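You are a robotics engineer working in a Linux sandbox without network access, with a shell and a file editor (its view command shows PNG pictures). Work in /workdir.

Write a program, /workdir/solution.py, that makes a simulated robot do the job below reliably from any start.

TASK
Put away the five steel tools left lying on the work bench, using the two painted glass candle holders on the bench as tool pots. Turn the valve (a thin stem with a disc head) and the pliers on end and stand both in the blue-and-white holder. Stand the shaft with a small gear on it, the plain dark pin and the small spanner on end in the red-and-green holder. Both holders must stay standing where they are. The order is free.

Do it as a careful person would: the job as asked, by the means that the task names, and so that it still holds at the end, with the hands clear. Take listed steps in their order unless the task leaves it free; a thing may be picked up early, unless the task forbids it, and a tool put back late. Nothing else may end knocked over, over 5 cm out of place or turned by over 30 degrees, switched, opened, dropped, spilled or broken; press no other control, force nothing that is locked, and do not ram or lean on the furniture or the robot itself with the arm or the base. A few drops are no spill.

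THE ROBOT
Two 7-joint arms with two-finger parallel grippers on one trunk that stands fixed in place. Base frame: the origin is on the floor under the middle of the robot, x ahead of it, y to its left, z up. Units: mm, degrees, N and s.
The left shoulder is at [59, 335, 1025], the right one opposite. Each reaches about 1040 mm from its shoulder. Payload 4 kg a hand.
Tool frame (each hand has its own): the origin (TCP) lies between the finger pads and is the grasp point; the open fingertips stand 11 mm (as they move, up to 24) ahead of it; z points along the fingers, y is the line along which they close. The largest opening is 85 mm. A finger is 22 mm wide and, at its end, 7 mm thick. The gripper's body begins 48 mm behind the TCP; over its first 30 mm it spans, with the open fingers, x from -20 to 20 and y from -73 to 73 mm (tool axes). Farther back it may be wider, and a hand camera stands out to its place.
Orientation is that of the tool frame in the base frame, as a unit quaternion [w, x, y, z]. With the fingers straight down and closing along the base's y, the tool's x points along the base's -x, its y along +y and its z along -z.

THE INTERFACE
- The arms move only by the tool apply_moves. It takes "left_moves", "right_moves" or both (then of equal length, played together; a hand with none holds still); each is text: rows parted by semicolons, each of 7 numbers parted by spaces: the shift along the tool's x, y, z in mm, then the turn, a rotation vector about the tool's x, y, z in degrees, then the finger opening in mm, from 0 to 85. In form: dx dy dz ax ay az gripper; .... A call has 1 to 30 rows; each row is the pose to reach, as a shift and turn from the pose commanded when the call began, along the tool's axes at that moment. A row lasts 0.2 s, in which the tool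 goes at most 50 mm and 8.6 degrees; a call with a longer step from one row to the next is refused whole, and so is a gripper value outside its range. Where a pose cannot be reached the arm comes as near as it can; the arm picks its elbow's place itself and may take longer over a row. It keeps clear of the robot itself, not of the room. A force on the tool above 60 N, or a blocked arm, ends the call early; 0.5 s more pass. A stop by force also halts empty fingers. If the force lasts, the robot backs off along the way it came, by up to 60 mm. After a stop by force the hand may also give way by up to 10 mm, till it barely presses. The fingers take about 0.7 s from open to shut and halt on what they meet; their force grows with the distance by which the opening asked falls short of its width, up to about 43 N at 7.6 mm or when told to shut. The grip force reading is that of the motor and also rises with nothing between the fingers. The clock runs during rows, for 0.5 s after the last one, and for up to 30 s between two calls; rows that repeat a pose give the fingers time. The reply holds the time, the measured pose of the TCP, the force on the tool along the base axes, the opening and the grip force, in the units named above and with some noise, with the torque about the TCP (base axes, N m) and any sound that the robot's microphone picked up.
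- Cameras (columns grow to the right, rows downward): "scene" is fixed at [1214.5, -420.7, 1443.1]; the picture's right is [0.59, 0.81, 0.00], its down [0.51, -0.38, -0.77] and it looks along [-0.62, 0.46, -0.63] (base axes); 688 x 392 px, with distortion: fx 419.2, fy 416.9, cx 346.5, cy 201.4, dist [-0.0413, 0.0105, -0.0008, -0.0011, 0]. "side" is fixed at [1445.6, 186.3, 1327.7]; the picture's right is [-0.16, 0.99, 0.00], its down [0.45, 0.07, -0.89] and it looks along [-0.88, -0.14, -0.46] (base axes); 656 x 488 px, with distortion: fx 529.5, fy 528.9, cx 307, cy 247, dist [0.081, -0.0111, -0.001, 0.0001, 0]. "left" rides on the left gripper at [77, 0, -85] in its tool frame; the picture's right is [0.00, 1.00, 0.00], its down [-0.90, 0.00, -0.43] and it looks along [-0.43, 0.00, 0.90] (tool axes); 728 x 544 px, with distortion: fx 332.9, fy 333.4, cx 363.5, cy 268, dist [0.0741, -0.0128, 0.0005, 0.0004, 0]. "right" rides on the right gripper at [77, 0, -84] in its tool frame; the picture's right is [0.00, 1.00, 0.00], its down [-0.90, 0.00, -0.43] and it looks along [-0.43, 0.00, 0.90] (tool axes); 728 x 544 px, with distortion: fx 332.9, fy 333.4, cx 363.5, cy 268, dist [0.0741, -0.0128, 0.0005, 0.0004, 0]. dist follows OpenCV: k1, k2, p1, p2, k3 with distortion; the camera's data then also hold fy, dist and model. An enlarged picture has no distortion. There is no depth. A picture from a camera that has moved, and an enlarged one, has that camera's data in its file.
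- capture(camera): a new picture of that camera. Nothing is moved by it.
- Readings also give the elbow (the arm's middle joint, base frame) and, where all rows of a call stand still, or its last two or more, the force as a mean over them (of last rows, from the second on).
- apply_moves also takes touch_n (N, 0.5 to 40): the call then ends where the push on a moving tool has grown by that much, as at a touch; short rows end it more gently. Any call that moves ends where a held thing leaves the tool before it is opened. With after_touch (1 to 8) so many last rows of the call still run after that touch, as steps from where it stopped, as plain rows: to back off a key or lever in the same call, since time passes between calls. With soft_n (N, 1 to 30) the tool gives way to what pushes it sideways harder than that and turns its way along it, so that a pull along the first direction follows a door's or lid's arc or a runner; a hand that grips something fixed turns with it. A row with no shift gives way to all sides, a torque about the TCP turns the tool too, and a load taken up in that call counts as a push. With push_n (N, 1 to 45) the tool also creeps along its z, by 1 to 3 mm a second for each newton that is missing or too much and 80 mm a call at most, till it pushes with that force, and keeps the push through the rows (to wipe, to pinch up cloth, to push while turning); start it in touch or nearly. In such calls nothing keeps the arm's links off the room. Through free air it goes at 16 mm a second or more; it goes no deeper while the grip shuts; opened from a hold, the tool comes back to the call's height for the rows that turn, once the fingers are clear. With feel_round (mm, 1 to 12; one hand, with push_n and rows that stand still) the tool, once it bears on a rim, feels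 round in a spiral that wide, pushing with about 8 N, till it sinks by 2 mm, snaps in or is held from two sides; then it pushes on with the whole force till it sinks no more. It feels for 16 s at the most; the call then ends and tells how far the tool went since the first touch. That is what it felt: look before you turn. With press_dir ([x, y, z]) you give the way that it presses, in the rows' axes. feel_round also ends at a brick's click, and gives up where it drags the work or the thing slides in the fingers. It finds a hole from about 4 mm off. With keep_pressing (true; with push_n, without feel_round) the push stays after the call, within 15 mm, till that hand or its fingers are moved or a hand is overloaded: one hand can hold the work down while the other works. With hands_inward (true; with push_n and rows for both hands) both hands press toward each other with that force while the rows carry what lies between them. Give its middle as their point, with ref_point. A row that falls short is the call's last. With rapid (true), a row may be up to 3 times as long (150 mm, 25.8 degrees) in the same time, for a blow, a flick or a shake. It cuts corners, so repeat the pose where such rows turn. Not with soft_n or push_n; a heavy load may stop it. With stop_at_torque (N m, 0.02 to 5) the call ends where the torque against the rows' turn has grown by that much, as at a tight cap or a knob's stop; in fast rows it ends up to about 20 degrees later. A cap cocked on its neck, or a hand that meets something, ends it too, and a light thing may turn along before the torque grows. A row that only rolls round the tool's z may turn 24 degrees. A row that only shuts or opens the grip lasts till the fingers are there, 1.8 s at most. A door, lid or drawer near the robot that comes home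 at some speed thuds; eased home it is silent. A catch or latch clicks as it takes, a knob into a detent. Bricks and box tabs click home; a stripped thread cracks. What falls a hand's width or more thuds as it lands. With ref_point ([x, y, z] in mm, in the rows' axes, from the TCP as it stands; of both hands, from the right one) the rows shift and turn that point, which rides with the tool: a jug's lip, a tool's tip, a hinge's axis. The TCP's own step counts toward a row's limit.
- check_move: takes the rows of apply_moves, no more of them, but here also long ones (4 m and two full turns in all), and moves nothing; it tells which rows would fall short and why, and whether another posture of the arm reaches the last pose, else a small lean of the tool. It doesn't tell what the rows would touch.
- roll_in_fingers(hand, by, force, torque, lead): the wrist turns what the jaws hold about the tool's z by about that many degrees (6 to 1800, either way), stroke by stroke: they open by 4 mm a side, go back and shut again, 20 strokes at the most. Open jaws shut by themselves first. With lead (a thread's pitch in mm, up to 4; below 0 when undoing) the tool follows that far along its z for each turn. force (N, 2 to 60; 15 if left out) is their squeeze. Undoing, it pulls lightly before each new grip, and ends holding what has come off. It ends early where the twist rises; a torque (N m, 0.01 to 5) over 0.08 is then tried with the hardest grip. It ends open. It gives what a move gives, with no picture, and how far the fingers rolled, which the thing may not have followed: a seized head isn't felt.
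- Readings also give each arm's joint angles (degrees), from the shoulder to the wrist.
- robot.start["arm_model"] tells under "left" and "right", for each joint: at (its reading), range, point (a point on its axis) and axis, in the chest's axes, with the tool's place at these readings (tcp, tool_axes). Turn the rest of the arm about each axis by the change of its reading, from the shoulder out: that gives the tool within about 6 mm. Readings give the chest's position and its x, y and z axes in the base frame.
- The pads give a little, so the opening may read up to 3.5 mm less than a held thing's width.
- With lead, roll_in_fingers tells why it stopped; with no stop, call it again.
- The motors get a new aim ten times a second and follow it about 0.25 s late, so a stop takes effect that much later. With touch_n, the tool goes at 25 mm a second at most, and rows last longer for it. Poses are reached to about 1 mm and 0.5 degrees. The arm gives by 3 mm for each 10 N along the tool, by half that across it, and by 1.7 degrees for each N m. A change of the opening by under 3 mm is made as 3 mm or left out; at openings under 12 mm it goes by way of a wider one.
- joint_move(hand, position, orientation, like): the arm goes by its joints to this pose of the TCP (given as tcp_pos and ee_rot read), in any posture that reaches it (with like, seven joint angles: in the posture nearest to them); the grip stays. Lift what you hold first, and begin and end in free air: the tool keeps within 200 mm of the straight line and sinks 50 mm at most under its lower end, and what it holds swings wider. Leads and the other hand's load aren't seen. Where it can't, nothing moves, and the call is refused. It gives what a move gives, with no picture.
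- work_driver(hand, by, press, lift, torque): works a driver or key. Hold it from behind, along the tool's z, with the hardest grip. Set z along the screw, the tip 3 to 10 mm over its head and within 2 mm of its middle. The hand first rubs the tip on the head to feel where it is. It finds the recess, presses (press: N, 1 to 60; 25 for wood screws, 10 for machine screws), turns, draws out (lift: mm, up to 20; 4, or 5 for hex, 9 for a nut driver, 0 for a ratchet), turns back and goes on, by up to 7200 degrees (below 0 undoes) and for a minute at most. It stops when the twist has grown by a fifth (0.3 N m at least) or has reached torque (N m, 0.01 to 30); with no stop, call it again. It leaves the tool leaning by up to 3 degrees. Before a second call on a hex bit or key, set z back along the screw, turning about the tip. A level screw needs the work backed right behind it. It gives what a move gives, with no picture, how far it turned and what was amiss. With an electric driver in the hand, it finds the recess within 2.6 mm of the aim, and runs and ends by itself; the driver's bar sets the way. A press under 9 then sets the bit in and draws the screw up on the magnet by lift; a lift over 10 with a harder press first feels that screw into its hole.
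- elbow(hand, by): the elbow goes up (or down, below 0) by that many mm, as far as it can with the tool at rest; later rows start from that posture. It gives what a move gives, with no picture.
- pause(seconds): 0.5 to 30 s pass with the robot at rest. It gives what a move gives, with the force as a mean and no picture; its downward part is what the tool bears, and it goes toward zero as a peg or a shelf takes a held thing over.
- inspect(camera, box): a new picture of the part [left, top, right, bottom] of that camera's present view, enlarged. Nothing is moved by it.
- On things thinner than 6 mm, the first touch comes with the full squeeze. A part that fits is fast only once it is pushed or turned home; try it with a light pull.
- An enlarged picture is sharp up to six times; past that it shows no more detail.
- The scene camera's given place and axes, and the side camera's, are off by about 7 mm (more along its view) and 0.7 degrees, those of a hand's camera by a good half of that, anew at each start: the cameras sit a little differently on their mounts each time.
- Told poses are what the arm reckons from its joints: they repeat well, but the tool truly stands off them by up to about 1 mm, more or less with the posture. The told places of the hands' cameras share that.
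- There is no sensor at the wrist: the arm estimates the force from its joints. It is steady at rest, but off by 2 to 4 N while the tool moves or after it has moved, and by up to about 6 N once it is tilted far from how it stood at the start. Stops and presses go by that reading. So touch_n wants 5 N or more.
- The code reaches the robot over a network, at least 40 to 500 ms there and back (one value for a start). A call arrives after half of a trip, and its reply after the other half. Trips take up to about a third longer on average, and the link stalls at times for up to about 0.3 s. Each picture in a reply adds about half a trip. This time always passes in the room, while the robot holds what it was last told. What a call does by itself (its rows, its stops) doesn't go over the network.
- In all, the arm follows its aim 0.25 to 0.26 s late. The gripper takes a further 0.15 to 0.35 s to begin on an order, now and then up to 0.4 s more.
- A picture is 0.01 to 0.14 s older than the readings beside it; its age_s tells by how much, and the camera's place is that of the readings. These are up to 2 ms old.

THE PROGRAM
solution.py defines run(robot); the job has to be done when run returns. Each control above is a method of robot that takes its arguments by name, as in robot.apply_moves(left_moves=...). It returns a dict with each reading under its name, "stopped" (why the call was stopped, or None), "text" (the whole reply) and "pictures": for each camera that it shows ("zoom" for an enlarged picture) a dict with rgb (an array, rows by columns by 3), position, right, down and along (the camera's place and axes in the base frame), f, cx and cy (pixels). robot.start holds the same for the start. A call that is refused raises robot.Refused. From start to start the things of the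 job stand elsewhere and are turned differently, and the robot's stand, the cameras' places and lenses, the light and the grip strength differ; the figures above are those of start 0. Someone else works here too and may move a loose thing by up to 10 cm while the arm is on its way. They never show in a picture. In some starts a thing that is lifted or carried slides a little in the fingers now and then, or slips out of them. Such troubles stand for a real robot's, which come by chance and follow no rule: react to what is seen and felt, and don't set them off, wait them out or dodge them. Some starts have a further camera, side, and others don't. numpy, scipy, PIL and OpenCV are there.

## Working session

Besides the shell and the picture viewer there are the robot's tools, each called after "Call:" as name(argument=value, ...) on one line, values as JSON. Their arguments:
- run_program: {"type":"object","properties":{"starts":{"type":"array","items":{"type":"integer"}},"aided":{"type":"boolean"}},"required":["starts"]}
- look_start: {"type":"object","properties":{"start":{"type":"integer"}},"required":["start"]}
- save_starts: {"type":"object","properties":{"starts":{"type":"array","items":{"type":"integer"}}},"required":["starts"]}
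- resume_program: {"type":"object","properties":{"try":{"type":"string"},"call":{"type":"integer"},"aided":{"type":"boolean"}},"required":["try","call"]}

Start 0 reads:
time_s: 0.0
left_tcp_pos: [508.1, 192.8, 1017.8]
left_ee_rot: [0.0, 0.001, 1.0, -0.001]
left_contact_force: [0.0, 0.0, 0.0]
left_torque: [0.0, 0.0, 0.0]
left_width: 85.3
left_finger_force: 0.0
left_joint angles: [-12.7, 31.0, -49.2, 81.2, 23.4, 78.3, 143.0]
left_elbow: [266.0, 384.0, 1388.0]
right_tcp_pos: [426.8, -171.3, 1101.5]
right_ee_rot: [0.0, 0.0, 1.0, 0.0]
right_contact_force: [0.0, 0.0, 0.0]
right_torque: [0.0, 0.0, 0.0]
right_width: 85.3
right_finger_force: 0.0
right_joint angles: [-11.4, 17.2, -48.0, 81.7, 12.7, 86.6, 144.0]
right_elbow: [176.1, -361.2, 1428.1]
chest position: [-0.1, -0.2, 1024.9]
chest axes: [[1.0, -0.0002, 0.0], [0.0002, 1.0, 0.0], [0.0, 0.0, 1.0]]
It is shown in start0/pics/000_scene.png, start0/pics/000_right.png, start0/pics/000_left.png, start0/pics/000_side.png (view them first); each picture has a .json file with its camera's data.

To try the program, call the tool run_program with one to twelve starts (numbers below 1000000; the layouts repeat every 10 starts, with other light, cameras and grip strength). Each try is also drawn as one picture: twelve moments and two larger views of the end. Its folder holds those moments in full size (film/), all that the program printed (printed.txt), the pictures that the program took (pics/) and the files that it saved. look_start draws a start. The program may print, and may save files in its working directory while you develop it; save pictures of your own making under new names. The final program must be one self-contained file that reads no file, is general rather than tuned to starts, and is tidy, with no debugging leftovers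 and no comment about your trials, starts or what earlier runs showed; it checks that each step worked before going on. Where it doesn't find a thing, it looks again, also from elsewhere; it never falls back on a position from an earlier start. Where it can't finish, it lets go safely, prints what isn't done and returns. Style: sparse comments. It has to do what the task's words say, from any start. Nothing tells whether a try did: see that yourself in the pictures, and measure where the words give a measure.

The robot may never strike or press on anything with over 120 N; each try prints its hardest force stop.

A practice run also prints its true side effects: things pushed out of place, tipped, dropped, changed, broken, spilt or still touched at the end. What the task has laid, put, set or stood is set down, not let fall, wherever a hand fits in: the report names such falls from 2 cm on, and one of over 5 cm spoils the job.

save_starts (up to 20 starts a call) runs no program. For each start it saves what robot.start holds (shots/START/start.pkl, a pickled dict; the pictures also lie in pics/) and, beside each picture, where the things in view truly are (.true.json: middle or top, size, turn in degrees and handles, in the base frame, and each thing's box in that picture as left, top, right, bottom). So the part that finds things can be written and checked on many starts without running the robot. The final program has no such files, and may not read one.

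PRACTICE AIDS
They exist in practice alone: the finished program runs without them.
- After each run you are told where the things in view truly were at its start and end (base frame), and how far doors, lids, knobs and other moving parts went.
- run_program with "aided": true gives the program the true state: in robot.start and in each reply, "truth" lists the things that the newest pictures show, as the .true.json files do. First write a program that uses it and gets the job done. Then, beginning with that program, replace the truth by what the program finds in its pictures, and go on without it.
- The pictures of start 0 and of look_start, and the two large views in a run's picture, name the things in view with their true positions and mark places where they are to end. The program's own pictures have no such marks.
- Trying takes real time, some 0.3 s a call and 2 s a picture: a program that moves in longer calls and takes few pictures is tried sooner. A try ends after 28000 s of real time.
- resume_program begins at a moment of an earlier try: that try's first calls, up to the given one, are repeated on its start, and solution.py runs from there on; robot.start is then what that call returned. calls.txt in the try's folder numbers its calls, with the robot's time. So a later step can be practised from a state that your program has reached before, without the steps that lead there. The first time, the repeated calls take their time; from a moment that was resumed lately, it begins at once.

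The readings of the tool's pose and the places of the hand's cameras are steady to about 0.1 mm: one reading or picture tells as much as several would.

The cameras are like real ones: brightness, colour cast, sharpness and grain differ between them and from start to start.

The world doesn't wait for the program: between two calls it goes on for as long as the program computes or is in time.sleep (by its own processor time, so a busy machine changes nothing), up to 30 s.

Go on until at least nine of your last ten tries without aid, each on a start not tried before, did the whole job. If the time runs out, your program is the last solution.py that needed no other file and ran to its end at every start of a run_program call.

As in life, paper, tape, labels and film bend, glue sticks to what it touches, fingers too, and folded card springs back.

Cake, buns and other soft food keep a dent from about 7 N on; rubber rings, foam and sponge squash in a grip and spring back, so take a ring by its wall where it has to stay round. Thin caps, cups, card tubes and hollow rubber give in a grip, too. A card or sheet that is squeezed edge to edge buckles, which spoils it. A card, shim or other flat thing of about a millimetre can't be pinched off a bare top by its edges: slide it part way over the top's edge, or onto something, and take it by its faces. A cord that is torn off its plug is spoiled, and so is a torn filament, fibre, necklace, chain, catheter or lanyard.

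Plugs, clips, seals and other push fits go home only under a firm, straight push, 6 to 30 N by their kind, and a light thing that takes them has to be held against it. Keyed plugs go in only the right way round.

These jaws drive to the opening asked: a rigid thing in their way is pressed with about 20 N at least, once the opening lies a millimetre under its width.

```bash
cd /workdir; ls -laR . | head -50; cat start0/pics/*.json | head -150; python3 -V; nproc; free -g
```

```text
.:
total 16
drwxr-xr-x  4 agent agent 4096 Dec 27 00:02 .
drwxr-xr-x 22 root  root  4096 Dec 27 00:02 ..
drwxr-xr-x  2 agent agent 4096 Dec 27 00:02 pics
drwxr-xr-x  3 agent agent 4096 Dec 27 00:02 start0

./pics:
total 8
drwxr-xr-x 2 agent agent 4096 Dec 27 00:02 .
drwxr-xr-x 4 agent agent 4096 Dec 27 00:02 ..

./start0:
total 12
drwxr-xr-x 3 agent agent 4096 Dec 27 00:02 .
drwxr-xr-x 4 agent agent 4096 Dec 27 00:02 ..
drwxr-xr-x 2 agent agent 4096 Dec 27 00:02 pics

./start0/pics:
total 1900
drwxr-xr-x 2 agent agent   4096 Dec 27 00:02 .
drwxr-xr-x 3 agent agent   4096 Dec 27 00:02 ..
-rw-r--r-- 1 agent agent    273 Jan  1  1970 000_left.json
-rw-r--r-- 1 agent agent 540555 Jan  1  1970 000_left.png
-rw-r--r-- 1 agent agent    269 Jan  1  1970 000_right.json
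-rw-r--r-- 1 agent agent 528315 Jan  1  1970 000_right.png
-rw-r--r-- 1 agent agent    273 Jan  1  1970 000_scene.json
-rw-r--r-- 1 agent agent 393573 Jan  1  1970 000_scene.png
-rw-r--r-- 1 agent agent    274 Jan  1  1970 000_side.json
-rw-r--r-- 1 agent agent 453739 Jan  1  1970 000_side.png
{"position": [431.1, 192.9, 1102.8], "right": [0.0016, 1.0, -0.0008], "down": [0.9024, -0.0011, 0.4309], "along": [0.4309, -0.0014, -0.9024], "f": 332.9, "cx": 363.5, "cy": 268.0, "fy": 333.4, "dist": [0.0741, -0.0128, 0.0005, 0.0004, 0], "model": "radial", "age_s": 0.021}{"position": [350.2, -170.7, 1185.5], "right": [0.001, 1.0, 0.0007], "down": [0.9024, -0.0012, 0.431], "along": [0.431, 0.0002, -0.9024], "f": 332.9, "cx": 363.5, "cy": 268.0, "fy": 333.4, "dist": [0.0741, -0.0128, 0.0005, 0.0004, 0], "model": "radial", "age_s": 0.023}{"position": [1214.5, -420.7, 1443.1], "right": [0.593, 0.8052, 0.0], "down": [0.5105, -0.376, -0.7733], "along": [-0.6227, 0.4586, -0.634], "f": 419.2, "cx": 346.5, "cy": 201.4, "fy": 416.9, "dist": [-0.0413, 0.0105, -0.0008, -0.0011, 0], "model": "radial", "age_s": 0.11}{"position": [1445.6, 186.3, 1327.7], "right": [-0.1562, 0.9877, 0.0], "down": [0.4497, 0.0711, -0.8903], "along": [-0.8794, -0.1391, -0.4553], "f": 529.5, "cx": 307.0, "cy": 247.0, "fy": 528.9, "dist": [0.081, -0.0111, -0.001, 0.0001, 0], "model": "radial", "age_s": 0.064}Python 3.13.15
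2
               total        used        free      shared  buff/cache   available
Mem:               3           0           3           0           0           3
Swap:              0           0           0
```

View /workdir/start0/pics/000_scene.png

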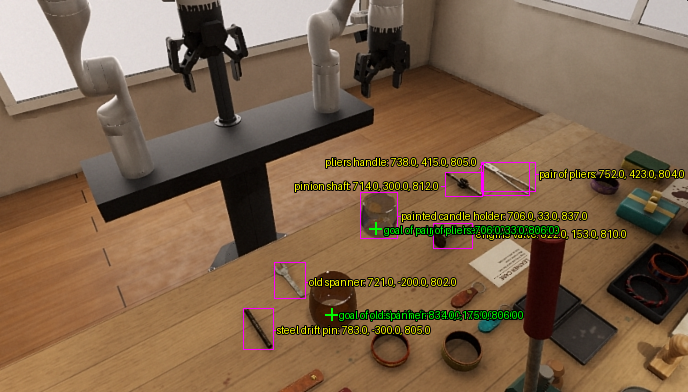

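View /workdir/start0/pics/000_right.png

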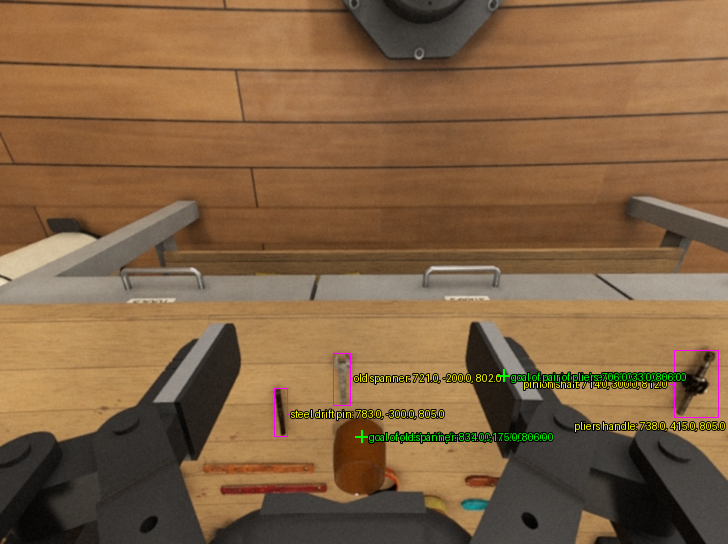

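View /workdir/start0/pics/000_left.png

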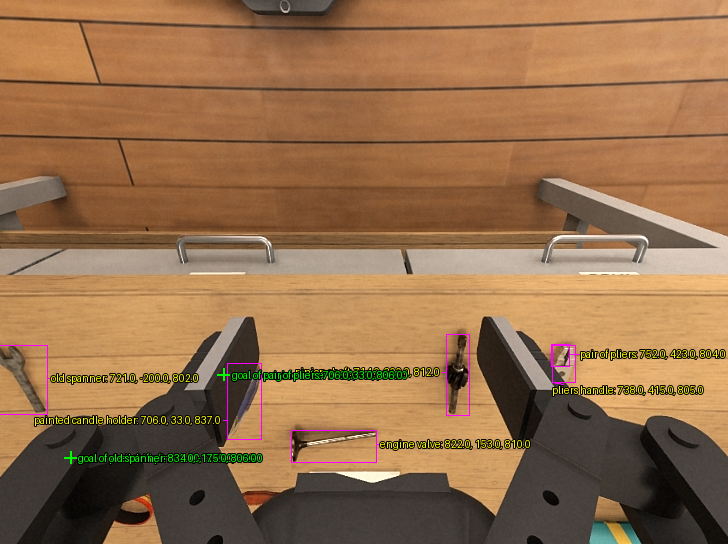

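View /workdir/start0/pics/000_side.png

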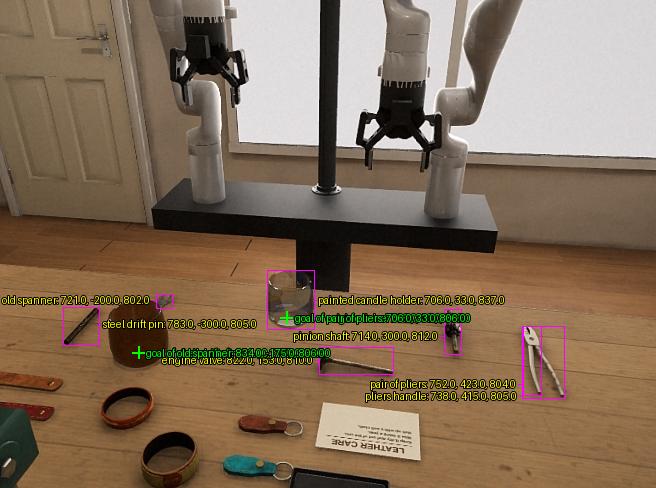

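Call:
save_starts(starts=[0,1,2,3,4,5,6,7,8,9,10,11,12,13,14,15,16,17,18,19])

```text
shots/0: start.pkl, pics/000_scene.true.json, pics/000_right.true.json, pics/000_left.true.json, pics/000_side.true.json
shots/1: start.pkl, pics/000_scene.true.json, pics/000_right.true.json, pics/000_left.true.json, pics/000_side.true.json
shots/2: start.pkl, pics/000_scene.true.json, pics/000_right.true.json, pics/000_left.true.json, pics/000_side.true.json
shots/3: start.pkl, pics/000_scene.true.json, pics/000_right.true.json, pics/000_left.true.json, pics/000_side.true.json
shots/4: start.pkl, pics/000_scene.true.json, pics/000_right.true.json, pics/000_left.true.json, pics/000_side.true.json
shots/5: start.pkl, pics/000_scene.true.json, pics/000_right.true.json, pics/000_left.true.json, pics/000_side.true.json
shots/6: start.pkl, pics/000_scene.true.json, pics/000_right.true.json, pics/000_left.true.json, pics/000_side.true.json
shots/7: start.pkl, pics/000_scene.true.json, pics/000_right.true.json, pics/000_left.true.json, pics/000_side.true.json
shots/8: start.pkl, pics/000_scene.true.json, pics/000_right.true.json, pics/000_left.true.json, pics/000_side.true.json
shots/9: start.pkl, pics/000_scene.true.json, pics/000_right.true.json, pics/000_left.true.json, pics/000_side.true.json
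shots/10: start.pkl, pics/000_scene.true.json, pics/000_right.true.json, pics/000_left.true.json, pics/000_side.true.json
shots/11: start.pkl, pics/000_scene.true.json, pics/000_right.true.json, pics/000_left.true.json, pics/000_side.true.json
shots/12: start.pkl, pics/000_scene.true.json, pics/000_right.true.json, pics/000_left.true.json, pics/000_side.true.json
shots/13: start.pkl, pics/000_scene.true.json, pics/000_right.true.json, pics/000_left.true.json, pics/000_side.true.json
shots/14: start.pkl, pics/000_scene.true.json, pics/000_right.true.json, pics/000_left.true.json, pics/000_side.true.json
shots/15: start.pkl, pics/000_scene.true.json, pics/000_right.true.json, pics/000_left.true.json, pics/000_side.true.json
shots/16: start.pkl, pics/000_scene.true.json, pics/000_right.true.json, pics/000_left.true.json, pics/000_side.true.json
shots/17: start.pkl, pics/000_scene.true.json, pics/000_right.true.json, pics/000_left.true.json, pics/000_side.true.json
shots/18: start.pkl, pics/000_scene.true.json, pics/000_right.true.json, pics/000_left.true.json, pics/000_side.true.json
shots/19: start.pkl, pics/000_scene.true.json, pics/000_right.true.json, pics/000_left.true.json, pics/000_side.true.json
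```

```bash
cd /workdir; ls -R shots | head -40; for f in shots/0/pics/*.true.json; do echo $f; cat $f; echo; done; pip list 2>/dev/null
```

```text
shots:
0
1
10
11
12
13
14
15
16
17
18
19
2
3
4
5
6
7
8
9

shots/0:
pics
start.pkl

shots/0/pics:
000_left.json
000_left.png
000_left.true.json
000_right.json
000_right.png
000_right.true.json
000_scene.json
000_scene.png
000_scene.true.json
000_side.json
000_side.png
000_side.true.json

shots/0/pics/000_left.true.json
{"time_s": 0.0, "things": [{"name": "engine valve", "centre": [822.0, 153.0, 810.0], "size": [35.0, 35.0, 108.0], "yaw": 32.0, "tilt": 82, "foot_top_z": [782.0, 838.0], "box": [291, 430, 376, 462]}, {"name": "candle holder", "top": [706.0, 33.0, 806.0], "size": [48.0, 48.0], "yaw": 123.0}, {"name": "pinion shaft", "centre": [714.0, 300.0, 812.0], "size": [23.0, 23.0, 113.0], "yaw": -90.0, "tilt": 90, "foot_top_z": [800.0, 823.0], "box": [446, 334, 469, 415]}, {"name": "candle holder", "top": [834.0, -175.0, 806.0], "size": [50.0, 50.0], "yaw": -142.0}, {"name": "steel drift pin", "centre": [783.0, -300.0, 805.0], "size": [10.0, 10.0, 93.0], "yaw": -90.0, "tilt": 90, "foot_top_z": [800.0, 810.0]}, {"name": "old spanner", "centre": [721.0, -200.0, 802.0], "size": [24.0, 4.0, 98.0], "yaw": -90.0, "tilt": 90, "foot_top_z": [800.0, 804.0], "box": [-9, 345, 47, 414]}, {"name": "pair of pliers", "centre": [752.0, 423.0, 804.0], "size": [27.0, 8.0, 156.0], "yaw": -90.0, "tilt": 89, "foot_top_z": [799.0, 808.0], "box": [551, 344, 569, 366]}, {"name": "painted candle holder", "centre": [706.0, 33.0, 837.0], "size": [80.0, 76.0, 75.0], "yaw": -175.0, "tilt": 0, "foot_top_z": [800.0, 875.0], "box": [227, 363, 261, 439]}, {"name": "pliers handle", "centre": [738.0, 415.0, 805.0], "moves": "turns", "axis": [-0.01, 0.0, -1.0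], "pivot": [710.0, 419.0, 804.0], "now": -0.0, "shut_open": [0.0, 28.0], "box": [552, 345, 575, 382]}]}
shots/0/pics/000_right.true.json
{"time_s": 0.0, "things": [{"name": "engine valve", "centre": [822.0, 153.0, 810.0], "size": [35.0, 35.0, 108.0], "yaw": 32.0, "tilt": 82, "foot_top_z": [782.0, 838.0]}, {"name": "candle holder", "top": [706.0, 33.0, 806.0], "size": [48.0, 48.0], "yaw": 123.0}, {"name": "pinion shaft", "centre": [714.0, 300.0, 812.0], "size": [23.0, 23.0, 113.0], "yaw": -90.0, "tilt": 90, "foot_top_z": [800.0, 823.0], "box": [674, 350, 718, 417]}, {"name": "candle holder", "top": [834.0, -175.0, 806.0], "size": [50.0, 50.0], "yaw": -142.0}, {"name": "steel drift pin", "centre": [783.0, -300.0, 805.0], "size": [10.0, 10.0, 93.0], "yaw": -90.0, "tilt": 90, "foot_top_z": [800.0, 810.0], "box": [274, 388, 287, 436]}, {"name": "old spanner", "centre": [721.0, -200.0, 802.0], "size": [24.0, 4.0, 98.0], "yaw": -90.0, "tilt": 90, "foot_top_z": [800.0, 804.0], "box": [333, 353, 350, 405]}, {"name": "pair of pliers", "centre": [752.0, 423.0, 804.0], "size": [27.0, 8.0, 156.0], "yaw": -90.0, "tilt": 89, "foot_top_z": [799.0, 808.0]}, {"name": "painted candle holder", "centre": [706.0, 33.0, 837.0], "size": [80.0, 76.0, 75.0], "yaw": -175.0, "tilt": 0, "foot_top_z": [800.0, 875.0]}, {"name": "pliers handle", "centre": [738.0, 415.0, 805.0], "moves": "turns", "axis": [-0.01, 0.0, -1.0], "pivot": [710.0, 419.0, 804.0], "now": -0.0, "shut_open": [0.0, 28.0], "box": [729, 411, 749, 441]}]}
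shots/0/pics/000_scene.true.json
{"time_s": 0.0, "things": [{"name": "engine valve", "centre": [822.0, 153.0, 810.0], "size": [35.0, 35.0, 108.0], "yaw": 32.0, "tilt": 82, "foot_top_z": [782.0, 838.0], "box": [433, 223, 472, 248]}, {"name": "candle holder", "top": [706.0, 33.0, 806.0], "size": [48.0, 48.0], "yaw": 123.0}, {"name": "pinion shaft", "centre": [714.0, 300.0, 812.0], "size": [23.0, 23.0, 113.0], "yaw": -90.0, "tilt": 90, "foot_top_z": [800.0, 823.0], "box": [445, 172, 482, 196]}, {"name": "candle holder", "top": [834.0, -175.0, 806.0], "size": [50.0, 50.0], "yaw": -142.0}, {"name": "steel drift pin", "centre": [783.0, -300.0, 805.0], "size": [10.0, 10.0, 93.0], "yaw": -90.0, "tilt": 90, "foot_top_z": [800.0, 810.0], "box": [243, 308, 273, 349]}, {"name": "old spanner", "centre": [721.0, -200.0, 802.0], "size": [24.0, 4.0, 98.0], "yaw": -90.0, "tilt": 90, "foot_top_z": [800.0, 804.0], "box": [274, 262, 305, 298]}, {"name": "pair of pliers", "centre": [752.0, 423.0, 804.0], "size": [27.0, 8.0, 156.0], "yaw": -90.0, "tilt": 89, "foot_top_z": [799.0, 808.0], "box": [481, 162, 535, 191]}, {"name": "painted candle holder", "centre": [706.0, 33.0, 837.0], "size": [80.0, 76.0, 75.0], "yaw": -175.0, "tilt": 0, "foot_top_z": [800.0, 875.0], "box": [360, 192, 397, 238]}, {"name": "pliers handle", "centre": [738.0, 415.0, 805.0], "moves": "turns", "axis": [-0.01, 0.0, -1.0], "pivot": [710.0, 419.0, 804.0], "now": -0.0, "shut_open": [0.0, 28.0], "box": [483, 162, 529, 195]}]}
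shots/0/pics/000_side.true.json
{"time_s": 0.0, "things": [{"name": "engine valve", "centre": [822.0, 153.0, 810.0], "size": [35.0, 35.0, 108.0], "yaw": 32.0, "tilt": 82, "foot_top_z": [782.0, 838.0], "box": [319, 347, 393, 374]}, {"name": "candle holder", "top": [706.0, 33.0, 806.0], "size": [48.0, 48.0], "yaw": 123.0}, {"name": "pinion shaft", "centre": [714.0, 300.0, 812.0], "size": [23.0, 23.0, 113.0], "yaw": -90.0, "tilt": 90, "foot_top_z": [800.0, 823.0], "box": [444, 309, 461, 354]}, {"name": "candle holder", "top": [834.0, -175.0, 806.0], "size": [50.0, 50.0], "yaw": -142.0}, {"name": "steel drift pin", "centre": [783.0, -300.0, 805.0], "size": [10.0, 10.0, 93.0], "yaw": -90.0, "tilt": 90, "foot_top_z": [800.0, 810.0], "box": [63, 307, 99, 345]}, {"name": "old spanner", "centre": [721.0, -200.0, 802.0], "size": [24.0, 4.0, 98.0], "yaw": -90.0, "tilt": 90, "foot_top_z": [800.0, 804.0], "box": [156, 294, 172, 308]}, {"name": "pair of pliers", "centre": [752.0, 423.0, 804.0], "size": [27.0, 8.0, 156.0], "yaw": -90.0, "tilt": 89, "foot_top_z": [799.0, 808.0], "box": [522, 326, 564, 398]}, {"name": "painted candle holder", "centre": [706.0, 33.0, 837.0], "size": [80.0, 76.0, 75.0], "yaw": -175.0, "tilt": 0, "foot_top_z": [800.0, 875.0], "box": [267, 270, 314, 329]}, {"name": "pliers handle", "centre": [738.0, 415.0, 805.0], "moves": "turns", "axis": [-0.01, 0.0, -1.0], "pivot": [710.0, 419.0, 804.0], "now": -0.0, "shut_open": [0.0, 28.0], "box": [523, 326, 541, 395]}]}
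```

```bash
cd /workdir; mkdir -p v; python3 - <<'E'
import cv2,numpy as np
ims=[cv2.imread(f'shots/{s}/pics/000_scene.png') for s in range(10)]
print([i.shape for i in ims])
ims=[cv2.resize(i,(688,392)) for i in ims]
cv2.imwrite('v/scene_a.png',np.vstack([np.hstack(ims[0:2]),np.hstack(ims[2:4]),np.hstack(ims[4:6])]))
ims=[cv2.imread(f'shots/{s}/pics/000_side.png') for s in range(10)]
print([i.shape for i in ims])
ims=[cv2.resize(i,(656,488)) for i in ims]
cv2.imwrite('v/side_a.png',np.vstack([np.hstack(ims[0:2]),np.hstack(ims[2:4])]))
E
for s in 1 2 3 12; do cat shots/$s/pics/000_{scene,side,left}.json; echo; done
```

```text
[(392, 688, 3), (392, 688, 3), (392, 688, 3), (392, 688, 3), (392, 688, 3), (392, 688, 3), (392, 688, 3), (392, 688, 3), (392, 688, 3), (392, 688, 3)]
[(488, 656, 3), (488, 656, 3), (488, 656, 3), (488, 656, 3), (488, 656, 3), (488, 656, 3), (488, 656, 3), (488, 656, 3), (488, 656, 3), (488, 656, 3)]
{"position": [1443.6, -475.4, 1837.3], "right": [0.5073, 0.8618, 0.0], "down": [0.5934, -0.3493, -0.7252], "along": [-0.6249, 0.3679, -0.6886], "f": 503.1, "cx": 346.5, "cy": 201.4, "fy": 500.4, "dist": [-0.0413, 0.0105, -0.0008, -0.0011, 0], "model": "radial", "age_s": 0.099}{"position": [302.0, -824.3, 1146.1], "right": [0.8863, -0.4631, 0.0], "down": [-0.1176, -0.2251, -0.9672], "along": [0.4479, 0.8573, -0.2539], "f": 679.6, "cx": 307.0, "cy": 247.0, "fy": 678.8, "dist": [0.081, -0.0111, -0.001, 0.0001, 0], "model": "radial", "age_s": 0.096}{"position": [246.1, 558.7, 1169.7], "right": [-0.0016, 1.0, -0.0036], "down": [0.9027, 0.003, 0.4301], "along": [0.4301, -0.0026, -0.9027], "f": 332.9, "cx": 363.5, "cy": 268.0, "fy": 333.4, "dist": [0.0741, -0.0128, 0.0005, 0.0004, 0], "model": "radial", "age_s": 0.034}
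{"position": [1166.7, 169.0, 1595.6], "right": [-0.2525, 0.9676, 0.0], "down": [0.7232, 0.1888, -0.6644], "along": [-0.6429, -0.1678, -0.7474], "f": 511.3, "cx": 346.5, "cy": 201.4, "fy": 508.5, "dist": [-0.0413, 0.0105, -0.0008, -0.0011, 0], "model": "radial", "age_s": 0.077}{"position": [435.5, -836.5, 1104.1], "right": [0.9737, -0.2277, 0.0], "down": [-0.0529, -0.2264, -0.9726], "along": [0.2215, 0.947, -0.2325], "f": 678.3, "cx": 307.0, "cy": 247.0, "fy": 677.5, "dist": [0.081, -0.0111, -0.001, 0.0001, 0], "model": "radial", "age_s": 0.08}{"position": [435.7, 180.3, 1121.2], "right": [0.0011, 1.0, -0.0], "down": [0.9035, -0.001, 0.4287], "along": [0.4287, -0.0005, -0.9035], "f": 332.9, "cx": 363.5, "cy": 268.0, "fy": 333.4, "dist": [0.0741, -0.0128, 0.0005, 0.0004, 0], "model": "radial", "age_s": 0.079}
{"position": [1270.2, -194.4, 1972.1], "right": [0.3461, 0.9382, 0.0], "down": [0.7827, -0.2887, -0.5513], "along": [-0.5173, 0.1908, -0.8343], "f": 511.3, "cx": 346.5, "cy": 201.4, "fy": 508.5, "dist": [-0.0413, 0.0105, -0.0008, -0.0011, 0], "model": "radial", "age_s": 0.059}{"position": [345.1, -759.2, 1122.0], "right": [0.9235, -0.3836, 0.0], "down": [-0.0953, -0.2295, -0.9686], "along": [0.3716, 0.8945, -0.2485], "f": 679.6, "cx": 307.0, "cy": 247.0, "fy": 678.8, "dist": [0.081, -0.0111, -0.001, 0.0001, 0], "model": "radial", "age_s": 0.044}{"position": [397.7, 263.5, 1109.6], "right": [0.0016, 1.0, -0.0008], "down": [0.9028, -0.001, 0.4302], "along": [0.4302, -0.0014, -0.9028], "f": 332.9, "cx": 363.5, "cy": 268.0, "fy": 333.4, "dist": [0.0741, -0.0128, 0.0005, 0.0004, 0], "model": "radial", "age_s": 0.025}
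{"position": [1034.5, 292.8, 1660.6], "right": [-0.4709, 0.8822, 0.0], "down": [0.7322, 0.3908, -0.5578], "along": [-0.4921, -0.2627, -0.83], "f": 454.0, "cx": 346.5, "cy": 201.4, "fy": 451.5, "dist": [-0.0413, 0.0105, -0.0008, -0.0011, 0], "model": "radial", "age_s": 0.058}{"position": [955.2, -1130.9, 1168.2], "right": [0.9328, 0.3604, 0.0], "down": [0.0798, -0.2064, -0.9752], "along": [-0.3515, 0.9097, -0.2213], "f": 679.6, "cx": 307.0, "cy": 247.0, "fy": 678.8, "dist": [0.081, -0.0111, -0.001, 0.0001, 0], "model": "radial", "age_s": 0.08}{"position": [443.4, 155.9, 1110.0], "right": [0.0001, 1.0, -0.0007], "down": [0.9033, 0.0003, 0.429], "along": [0.429, -0.0007, -0.9033], "f": 332.9, "cx": 363.5, "cy": 268.0, "fy": 333.4, "dist": [0.0741, -0.0128, 0.0005, 0.0004, 0], "model": "radial", "age_s": 0.053}
```

View /workdir/v/scene_a.png

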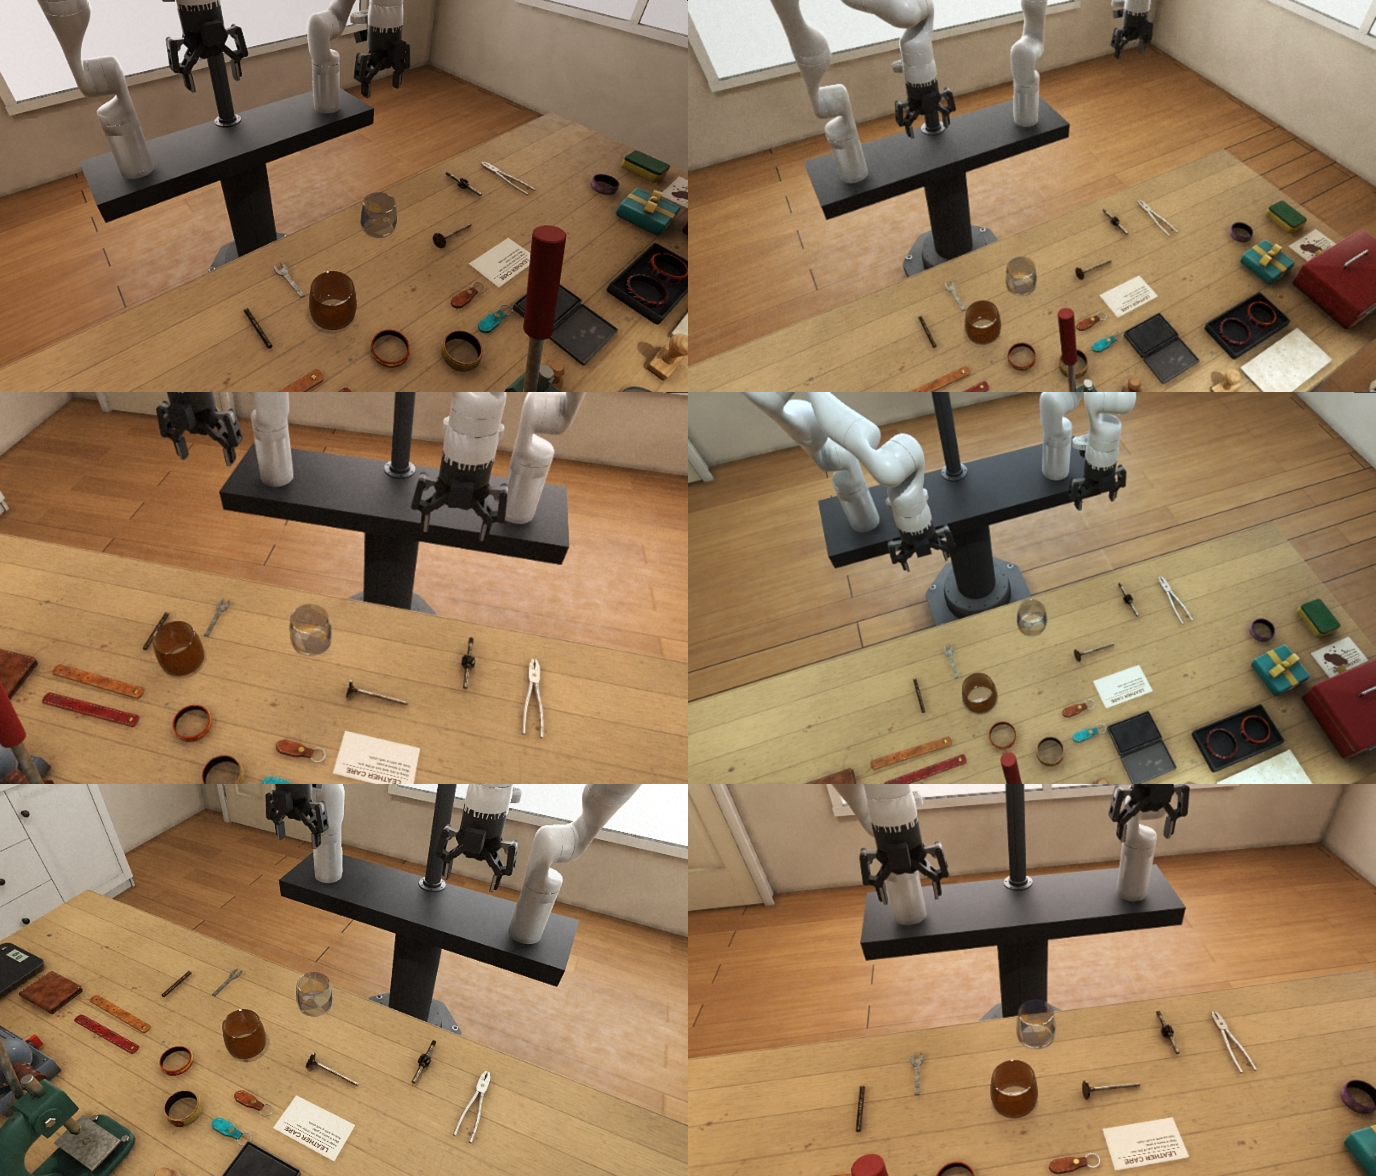

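View /workdir/v/side_a.png

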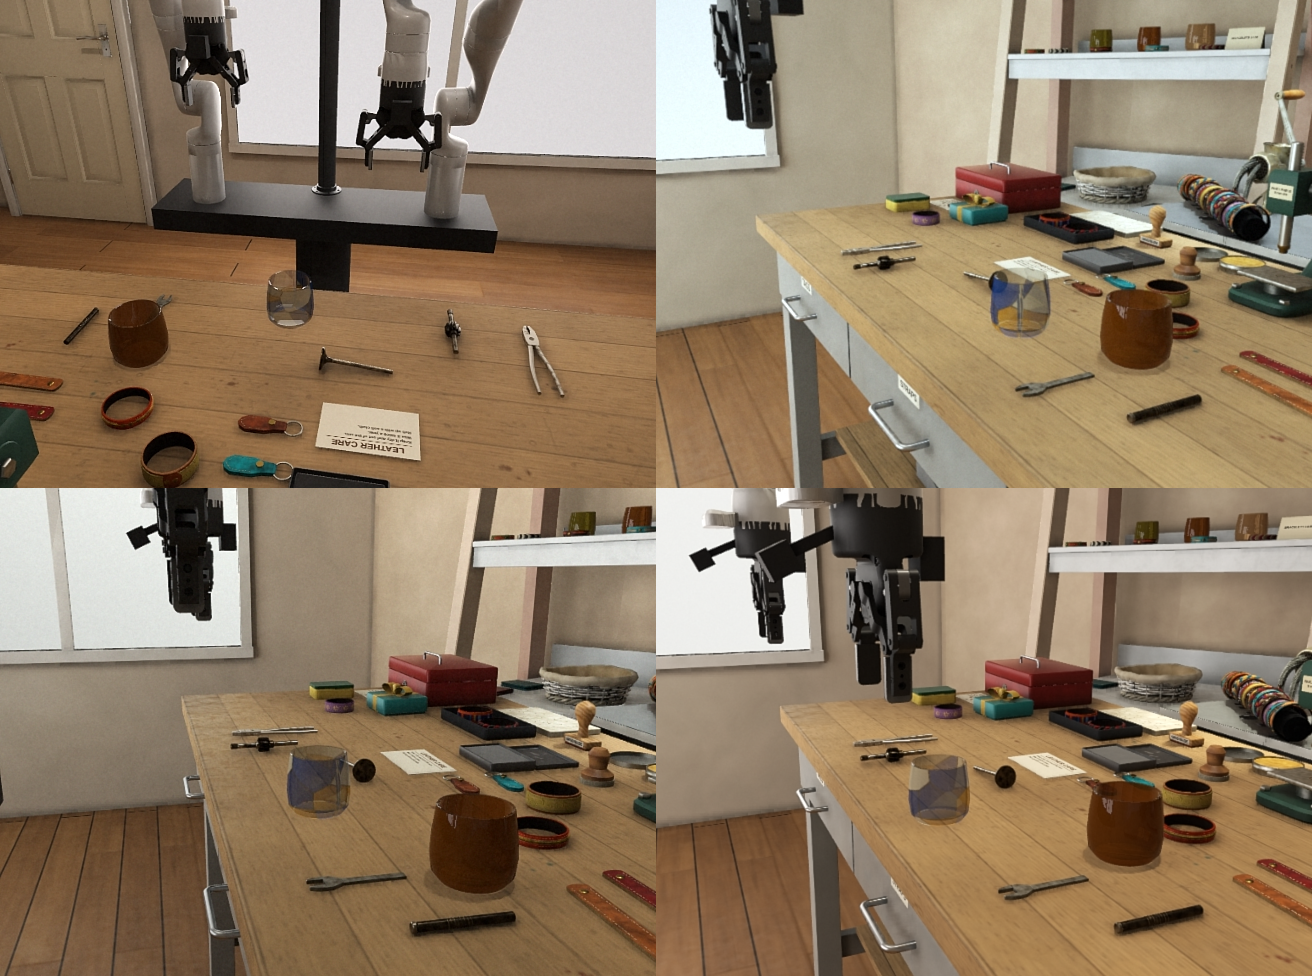

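```bash
cd /workdir; mkdir -p dev; cat > dev/base.py <<'E'
import numpy as np, cv2, pickle, time
from scipy.spatial.transform import Rotation as Rot, Slerp

def pose(r, h):
    w,x,y,z = r[h+'_ee_rot']
    return np.array(r[h+'_tcp_pos'],float), Rot.from_quat([x,y,z,w]).as_matrix()

def frame(az, tilt, roll=0):
    # fingers tilted by `tilt` from straight down toward azimuth az; roll 0: camera on the near/lower side
    R0=np.diag([-1.,1,-1])
    return Rot.from_euler('z',az,degrees=True).as_matrix()@Rot.from_euler('y',-tilt,degrees=True).as_matrix()@R0@Rot.from_euler('z',roll,degrees=True).as_matrix()

class Dev:
    def __init__(s, robot):
        s.robot=robot; s.r=robot.start; s.grip={'left':85,'right':85}; s.n=0
    def go(s,h,p,R=None,grip=None,step=45,astep=8,**kw):
        p0,R0=pose(s.r,h)
        if R is None: R=R0
        if grip is not None: s.grip[h]=grip
        p=np.array(p,float)
        rv=Rot.from_matrix(R0.T@R).as_rotvec(degrees=True); d=R0.T@(p-p0)
        n=int(max(1,np.ceil(np.linalg.norm(d)/step),np.ceil(np.linalg.norm(rv)/astep)))
        m=min(n,30)
        rows=';'.join(' '.join('%.2f'%v for v in [*(d*i/n),*(rv*i/n),s.grip[h]]) for i in range(1,m+1))
        s.r=s.robot.apply_moves(**{h+'_moves':rows},**kw)
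        if s.r['stopped']: print('stopped',s.r['stopped'])
        elif m<n: return s.go(h,p,R,None,step,astep,**kw)
        return s.r
    def jm(s,h,p,R,like=None):
        x,y,z,w=Rot.from_matrix(R).as_quat()
        kw={} if like is None else {'like':list(map(float,like))}
        s.r=s.robot.joint_move(hand=h,position=list(map(float,p)),orientation=[float(w),float(x),float(y),float(z)],**kw)
        return s.r
    def save(s,name,pic):
        pickle.dump(pic,open(name+'.pkl','wb'))
    def cap(s,h,name):
        r=s.robot.capture(camera=h); s.save(name,r['pictures'][h]); return r
    def zoom(s,h,box,name):
        r=s.robot.inspect(camera=h,box=box); s.save(name,r['pictures']['zoom']); return r
E
cat > dev/e1.py <<'E'
def run(robot):
    d=Dev(robot)
    r=d.go('left',[560,300,1100],frame(0,25))
    print(r['text']); print(r.keys(), r['pictures'].keys())
    r=d.cap('left','l0'); print(r['text'],r.keys())
    r=d.go('right',[620,-200,1100],frame(0,25))
    r=d.cap('right','r0')
    r=d.zoom('right',[182,100,546,372],'r0z'); print(r['text'],{k:(v if k!='rgb' else v.shape) for k,v in r['pictures']['zoom'].items()})
    print(robot.check_move(right_moves='0 0 100 0 0 0 85; 0 0 500 0 0 0 85; 0 0 0 0 0 170 85'))
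    # side views of the holders
    d.go('right',[640,-175,950],frame(0,50))
    d.cap('right','r1')
    d.zoom('right',[250,150,490,330],'r1z')
    d.go('right',[850,-175,960],frame(0,25))
    d.cap('right','r2')
    d.go('right',[600,-300,1100],frame(0,25))
    d.go('left',[720,33,960],frame(0,25))
    d.cap('left','l1')
    d.go('left',[780,153,900],frame(0,25))
    d.cap('left','l2')
    d.go('left',[760,360,900],frame(0,25))
    d.cap('left','l3')
    d.go('left',[600,300,1100],frame(0,25))
    d.go('right',[740,-250,930],frame(0,25))
    d.cap('right','r3')
E
cat dev/base.py dev/e1.py > solution.py
```

```text
(no output)
```

Call:
run_program(starts=[0], aided=true)

```text
start 0: the program ran to its end; ended at 24 s after 21 calls; force stops 0; side effects: none; picture: runs/002_start0/film.png
truly, at the start (base frame, mm): engine valve middle [822.0, 153.0, 810.0], turned 32.0 degrees; candle holder top [706.0, 33.0, 806.0], turned 123.0 degrees; pinion shaft middle [714.0, 300.0, 812.0], turned -90.0 degrees; candle holder top [834.0, -175.0, 806.0], turned -142.0 degrees; steel drift pin middle [783.0, -300.0, 805.0], turned -90.0 degrees; old spanner middle [721.0, -200.0, 802.0], turned -90.0 degrees; pair of pliers middle [752.0, 423.0, 804.0], turned -90.0 degrees; painted candle holder middle [706.0, 33.0, 837.0], turned -175.0 degrees; pliers handle middle [738.0, 415.0, 805.0], turned to -0.0 degrees (shut 0.0, open 28.0)
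truly, at the end (base frame, mm): engine valve middle [822.0, 153.0, 810.0], turned 32.0 degrees; candle holder top [706.0, 33.0, 806.0], turned 123.0 degrees; pinion shaft middle [714.0, 300.0, 812.0], turned -90.0 degrees; candle holder top [834.0, -175.0, 806.0], turned -142.0 degrees; steel drift pin middle [783.0, -300.0, 805.0], turned -90.0 degrees; old spanner middle [721.0, -200.0, 802.0], turned -90.0 degrees; pair of pliers middle [752.0, 423.0, 804.0], turned -90.0 degrees; painted candle holder middle [834.0, -175.0, 837.0], turned -73.0 degrees; leather strap middle [915.0, -350.0, 802.0], turned -92.0 degrees; corded bracelet middle [950.0, -140.0, 808.0], turned -90.0 degrees; leather strap middle [970.0, -330.0, 802.0], turned -90.0 degrees; painted candle holder middle [706.0, 33.0, 837.0], turned -175.0 degrees; pliers handle middle [738.0, 415.0, 805.0], turned to -0.0 degrees (shut 0.0, open 28.0); ribbon bracelet middle [1025.0, -50.0, 812.0], turned -90.0 degrees; leather wallet middle [950.0, -540.0, 808.0], turned -90.0 degrees; leather key fob middle [950.0, 40.0, 803.0], turned -90.0 degrees
truly, parts that move: pliers handle turns from 0 (shut) to 28 (open) degrees: -0 at the start, -0 to -0 on the way, -0 at the end; strap drawer slides from 0 (shut) to 320 (open) mm: 0 at the start, 0 to 0 on the way, 0 at the end; brown fob rivet slides from 0 (shut) to 3 (open) mm: 0 at the start, 0 to 0 on the way, 0 at the end; press ram slides from 0 (shut) to 30 (open) mm: 0 at the start, 0 to 0 on the way, 0 at the end; brown fob key ring turns from -120 (shut) to 120 (open) degrees: -0.1 at the start, -0.1 to -0.1 on the way, -0.1 at the end; teal fob rivet slides from 0 (shut) to 3 (open) mm: 0 at the start, 0 to 0 on the way, 0 at the end; teal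 fob key ring turns from -120 (shut) to 120 (open) degrees: -0.1 at the start, -0.1 to -0.1 on the way, -0.1 at the end
que', 'left_width', 'left_finger_force', 'left_joint angles', 'left_elbow', 'right_tcp_pos', 'right_ee_rot', 'right_contact_force', 'right_torque', 'right_width', 'right_finger_force', 'right_joint angles', 'right_elbow', "left joints allow a turn about the tool's z of", 'chest position', 'chest axes', 'truth', 'pictures']) dict_keys([])
taken dict_keys(['stopped', 'text', 'taken', 'truth', 'pictures'])
2.03 times; it has an f, cx and cy of its own {'position': array([ 515. , -199.1, 1143.9]), 'right': array([0.0019, 1.    , 0.0029]), 'down': array([ 0.6373, -0.0034,  0.7707]), 'along': array([ 7.707e-01,  4.000e-04, -6.373e-01]), 'f': 674.3, 'cx': 363.2, 'cy': 334.0, 'age_s': 0.049, 'rgb': (543, 728, 3)}
{'stopped': None, 'text': 'every row is in reach', 'every row is in reach': '', 'truth': [{'name': 'engine valve', 'centre': [822.0, 153.0, 810.0], 'size': [35.0, 35.0, 108.0], 'yaw': 32.0, 'tilt': 82, 'foot_top_z': [782.0, 838.0]}, {'name': 'candle holder', 'top': [706.0, 33.0, 806.0], 'size': [48.0, 48.0], 'yaw': 123.0}, {'name': 'pinion shaft', 'centre': [714.0, 300.0, 812.0], 'size': [23.0, 23.0, 113.0], 'yaw': -90.0, 'tilt': 90, 'foot_top_z': [800.0, 823.0]}, {'name': 'candle holder', 'top': [834.0, -175.0, 806.0], 'size': [50.0, 50.0], 'yaw': -142.0}, {'name': 'steel drift pin', 'centre': [783.0, -300.0, 805.0], 'size': [10.0, 10.0, 93.0], 'yaw': -90.0, 'tilt': 90, 'foot_top_z': [800.0, 810.0]}, {'name': 'old spanner', 'centre': [721.0, -200.0, 802.0], 'size': [24.0, 4.0, 98.0], 'yaw': -90.0, 'tilt': 90, 'foot_top_z': [800.0, 804.0]}, {'name': 'pair of pliers', 'centre': [752.0, 423.0, 804.0], 'size': [27.0, 8.0, 156.0], 'yaw': -90.0, 'tilt': 89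, 'foot_top_z': [799.0, 808.0]}, {'name': 'painted candle holder', 'centre': [834.0, -175.0, 837.0], 'size': [84.0, 80.0, 75.0], 'yaw': -73.0, 'tilt': 0, 'foot_top_z': [800.0, 875.0]}, {'name': 'pliers handle', 'centre': [738.0, 415.0, 805.0], 'moves': 'turns', 'axis': [-0.01, 0.0, -1.0], 'pivot': [710.0, 419.0, 804.0], 'now': -0.0, 'shut_open': [0.0, 28.0]}, {'name': 'painted candle holder', 'centre': [706.0, 33.0, 837.0], 'size': [80.0, 76.0, 75.0], 'yaw': -175.0, 'tilt': 0, 'foot_top_z': [800.0, 875.0]}, {'name': 'corded bracelet', 'centre': [950.0, -140.0, 808.0], 'size': [65.0, 65.0, 15.0], 'yaw': -90.0, 'tilt': 0, 'foot_top_z': [800.0, 815.0]}, {'name': 'leather strap', 'centre': [915.0, -350.0, 802.0], 'size': [190.0, 22.0, 4.0], 'yaw': -92.0, 'tilt': 0, 'foot_top_z': [800.0, 804.0]}], 'pictures': {}}
```

```bash
cd /workdir; ls runs/002_start0 runs/002_start0/pics; cat runs/002_start0/printed.txt | cut -c1-600; cat runs/002_start0/calls.txt
```

```text
runs/002_start0:
calls.txt
film
film.png
l0.pkl
l1.pkl
l2.pkl
l3.pkl
pics
printed.txt
r0.pkl
r0z.pkl
r1.pkl
r1z.pkl
r2.pkl
r3.pkl
solution.py

runs/002_start0/pics:
000_left.json
000_left.png
000_right.json
000_right.png
000_scene.json
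000_scene.png
000_side.json
000_side.png
002_left.json
002_left.png
004_right.json
004_right.png
005_zoom.json
005_zoom.png
009_right.json
009_right.png
010_zoom.json
010_zoom.png
012_right.json
012_right.png
016_left.json
016_left.png
018_left.json
018_left.png
021_left.json
021_left.png
024_right.json
024_right.png
time_s: 1.4
left_tcp_pos: [559.6, 300.0, 1100.4]
left_ee_rot: [0.215, -0.001, 0.977, 0.0]
left_contact_force: [1.0, -0.7, -1.5]
left_torque: [-0.05, -0.07, -0.03]
left_width: 85.3
left_finger_force: 0.0
left_joint angles: [-37.3, 14.6, -53.5, 91.1, 20.6, 56.8, 159.3]
left_elbow: [136.1, 397.9, 1432.9]
right_tcp_pos: [426.8, -171.3, 1101.5]
right_ee_rot: [0.0, 0.0, 1.0, 0.0]
right_contact_force: [-0.5, -0.5, -0.9]
right_torque: [0.03, -0.06, -0.08]
right_width: 85.3
right_finger_force: 0.0
right_joint angles: [-11.5, 17.2, -48.0, 81.7, 12.7, 86.6, 144.0]
right_elbow: [176.1, -361.2, 1428.1]
left joints allow a turn about the tool's z of: [50.0, -350.0]
chest position: [-0.1, -0.2, 1024.9]
chest axes: [[1.0, 0.0, 0.0], [0.0, 1.0, 0.0], [0.0, 0.0, 1.0]]
dict_keys(['stopped', 'text', 'time_s', 'left_tcp_pos', 'left_ee_rot', 'left_contact_force', 'left_torque', 'left_width', 'left_finger_force', 'left_joint angles', 'left_elbow', 'right_tcp_pos', 'right_ee_rot', 'right_contact_force', 'right_torque', 'right_width', 'right_finger_force', 'right_joint angles', 'right_elbow', "left joints allow a turn about the tool's z of", 'chest position', 'chest axes', 'truth', 'pictures']) dict_keys([])
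taken dict_keys(['stopped', 'text', 'taken', 'truth', 'pictures'])
2.03 times; it has an f, cx and cy of its own {'position': array([ 515. , -199.1, 1143.9]), 'right': array([0.0019, 1.    , 0.0029]), 'down': array([ 0.6373, -0.0034,  0.7707]), 'along': array([ 7.707e-01,  4.000e-04, -6.373e-01]), 'f': 674.3, 'cx': 363.2, 'cy': 334.0, 'age_s': 0.049, 'rgb': (543, 728, 3)}
{'stopped': None, 'text': 'every row is in reach', 'every row is in reach': '', 'truth': [{'name': 'engine valve', 'centre': [822.0, 153.0, 810.0], 'size': [35.0, 35.0, 108.0], 'yaw': 32.0, 'tilt': 82, 'foot_top_z': [782.0, 838.0]}, {'name': 'candle holder', 'top': [706.0, 33.0, 806.0], 'size': [48.0, 48.0], 'yaw': 123.0}, {'name': 'pinion shaft', 'centre': [714.0, 300.0, 812.0], 'size': [23.0, 23.0, 113.0], 'yaw': -90.0, 'tilt': 90, 'foot_top_z': [800.0, 823.0]}, {'name': 'candle holder', 'top': [834.0, -175.0, 806.0], 'size': [50.0, 50.0], 'yaw': -142.0}, {'name': 'steel drift pin', 'centre'
1 1.4 s apply_moves
2 1.6 s capture
3 3.3 s apply_moves
4 3.4 s capture
5 3.6 s inspect
6 3.8 s check_move
7 6.3 s apply_moves
8 6.5 s capture
9 6.7 s inspect
10 9.8 s apply_moves
11 9.9 s capture
12 12.2 s apply_moves
13 14.4 s apply_moves
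14 14.6 s capture
15 16.1 s apply_moves
16 16.2 s capture
17 18.6 s apply_moves
18 18.8 s capture
19 21.4 s apply_moves
20 23.4 s apply_moves
21 23.5 s capture
```

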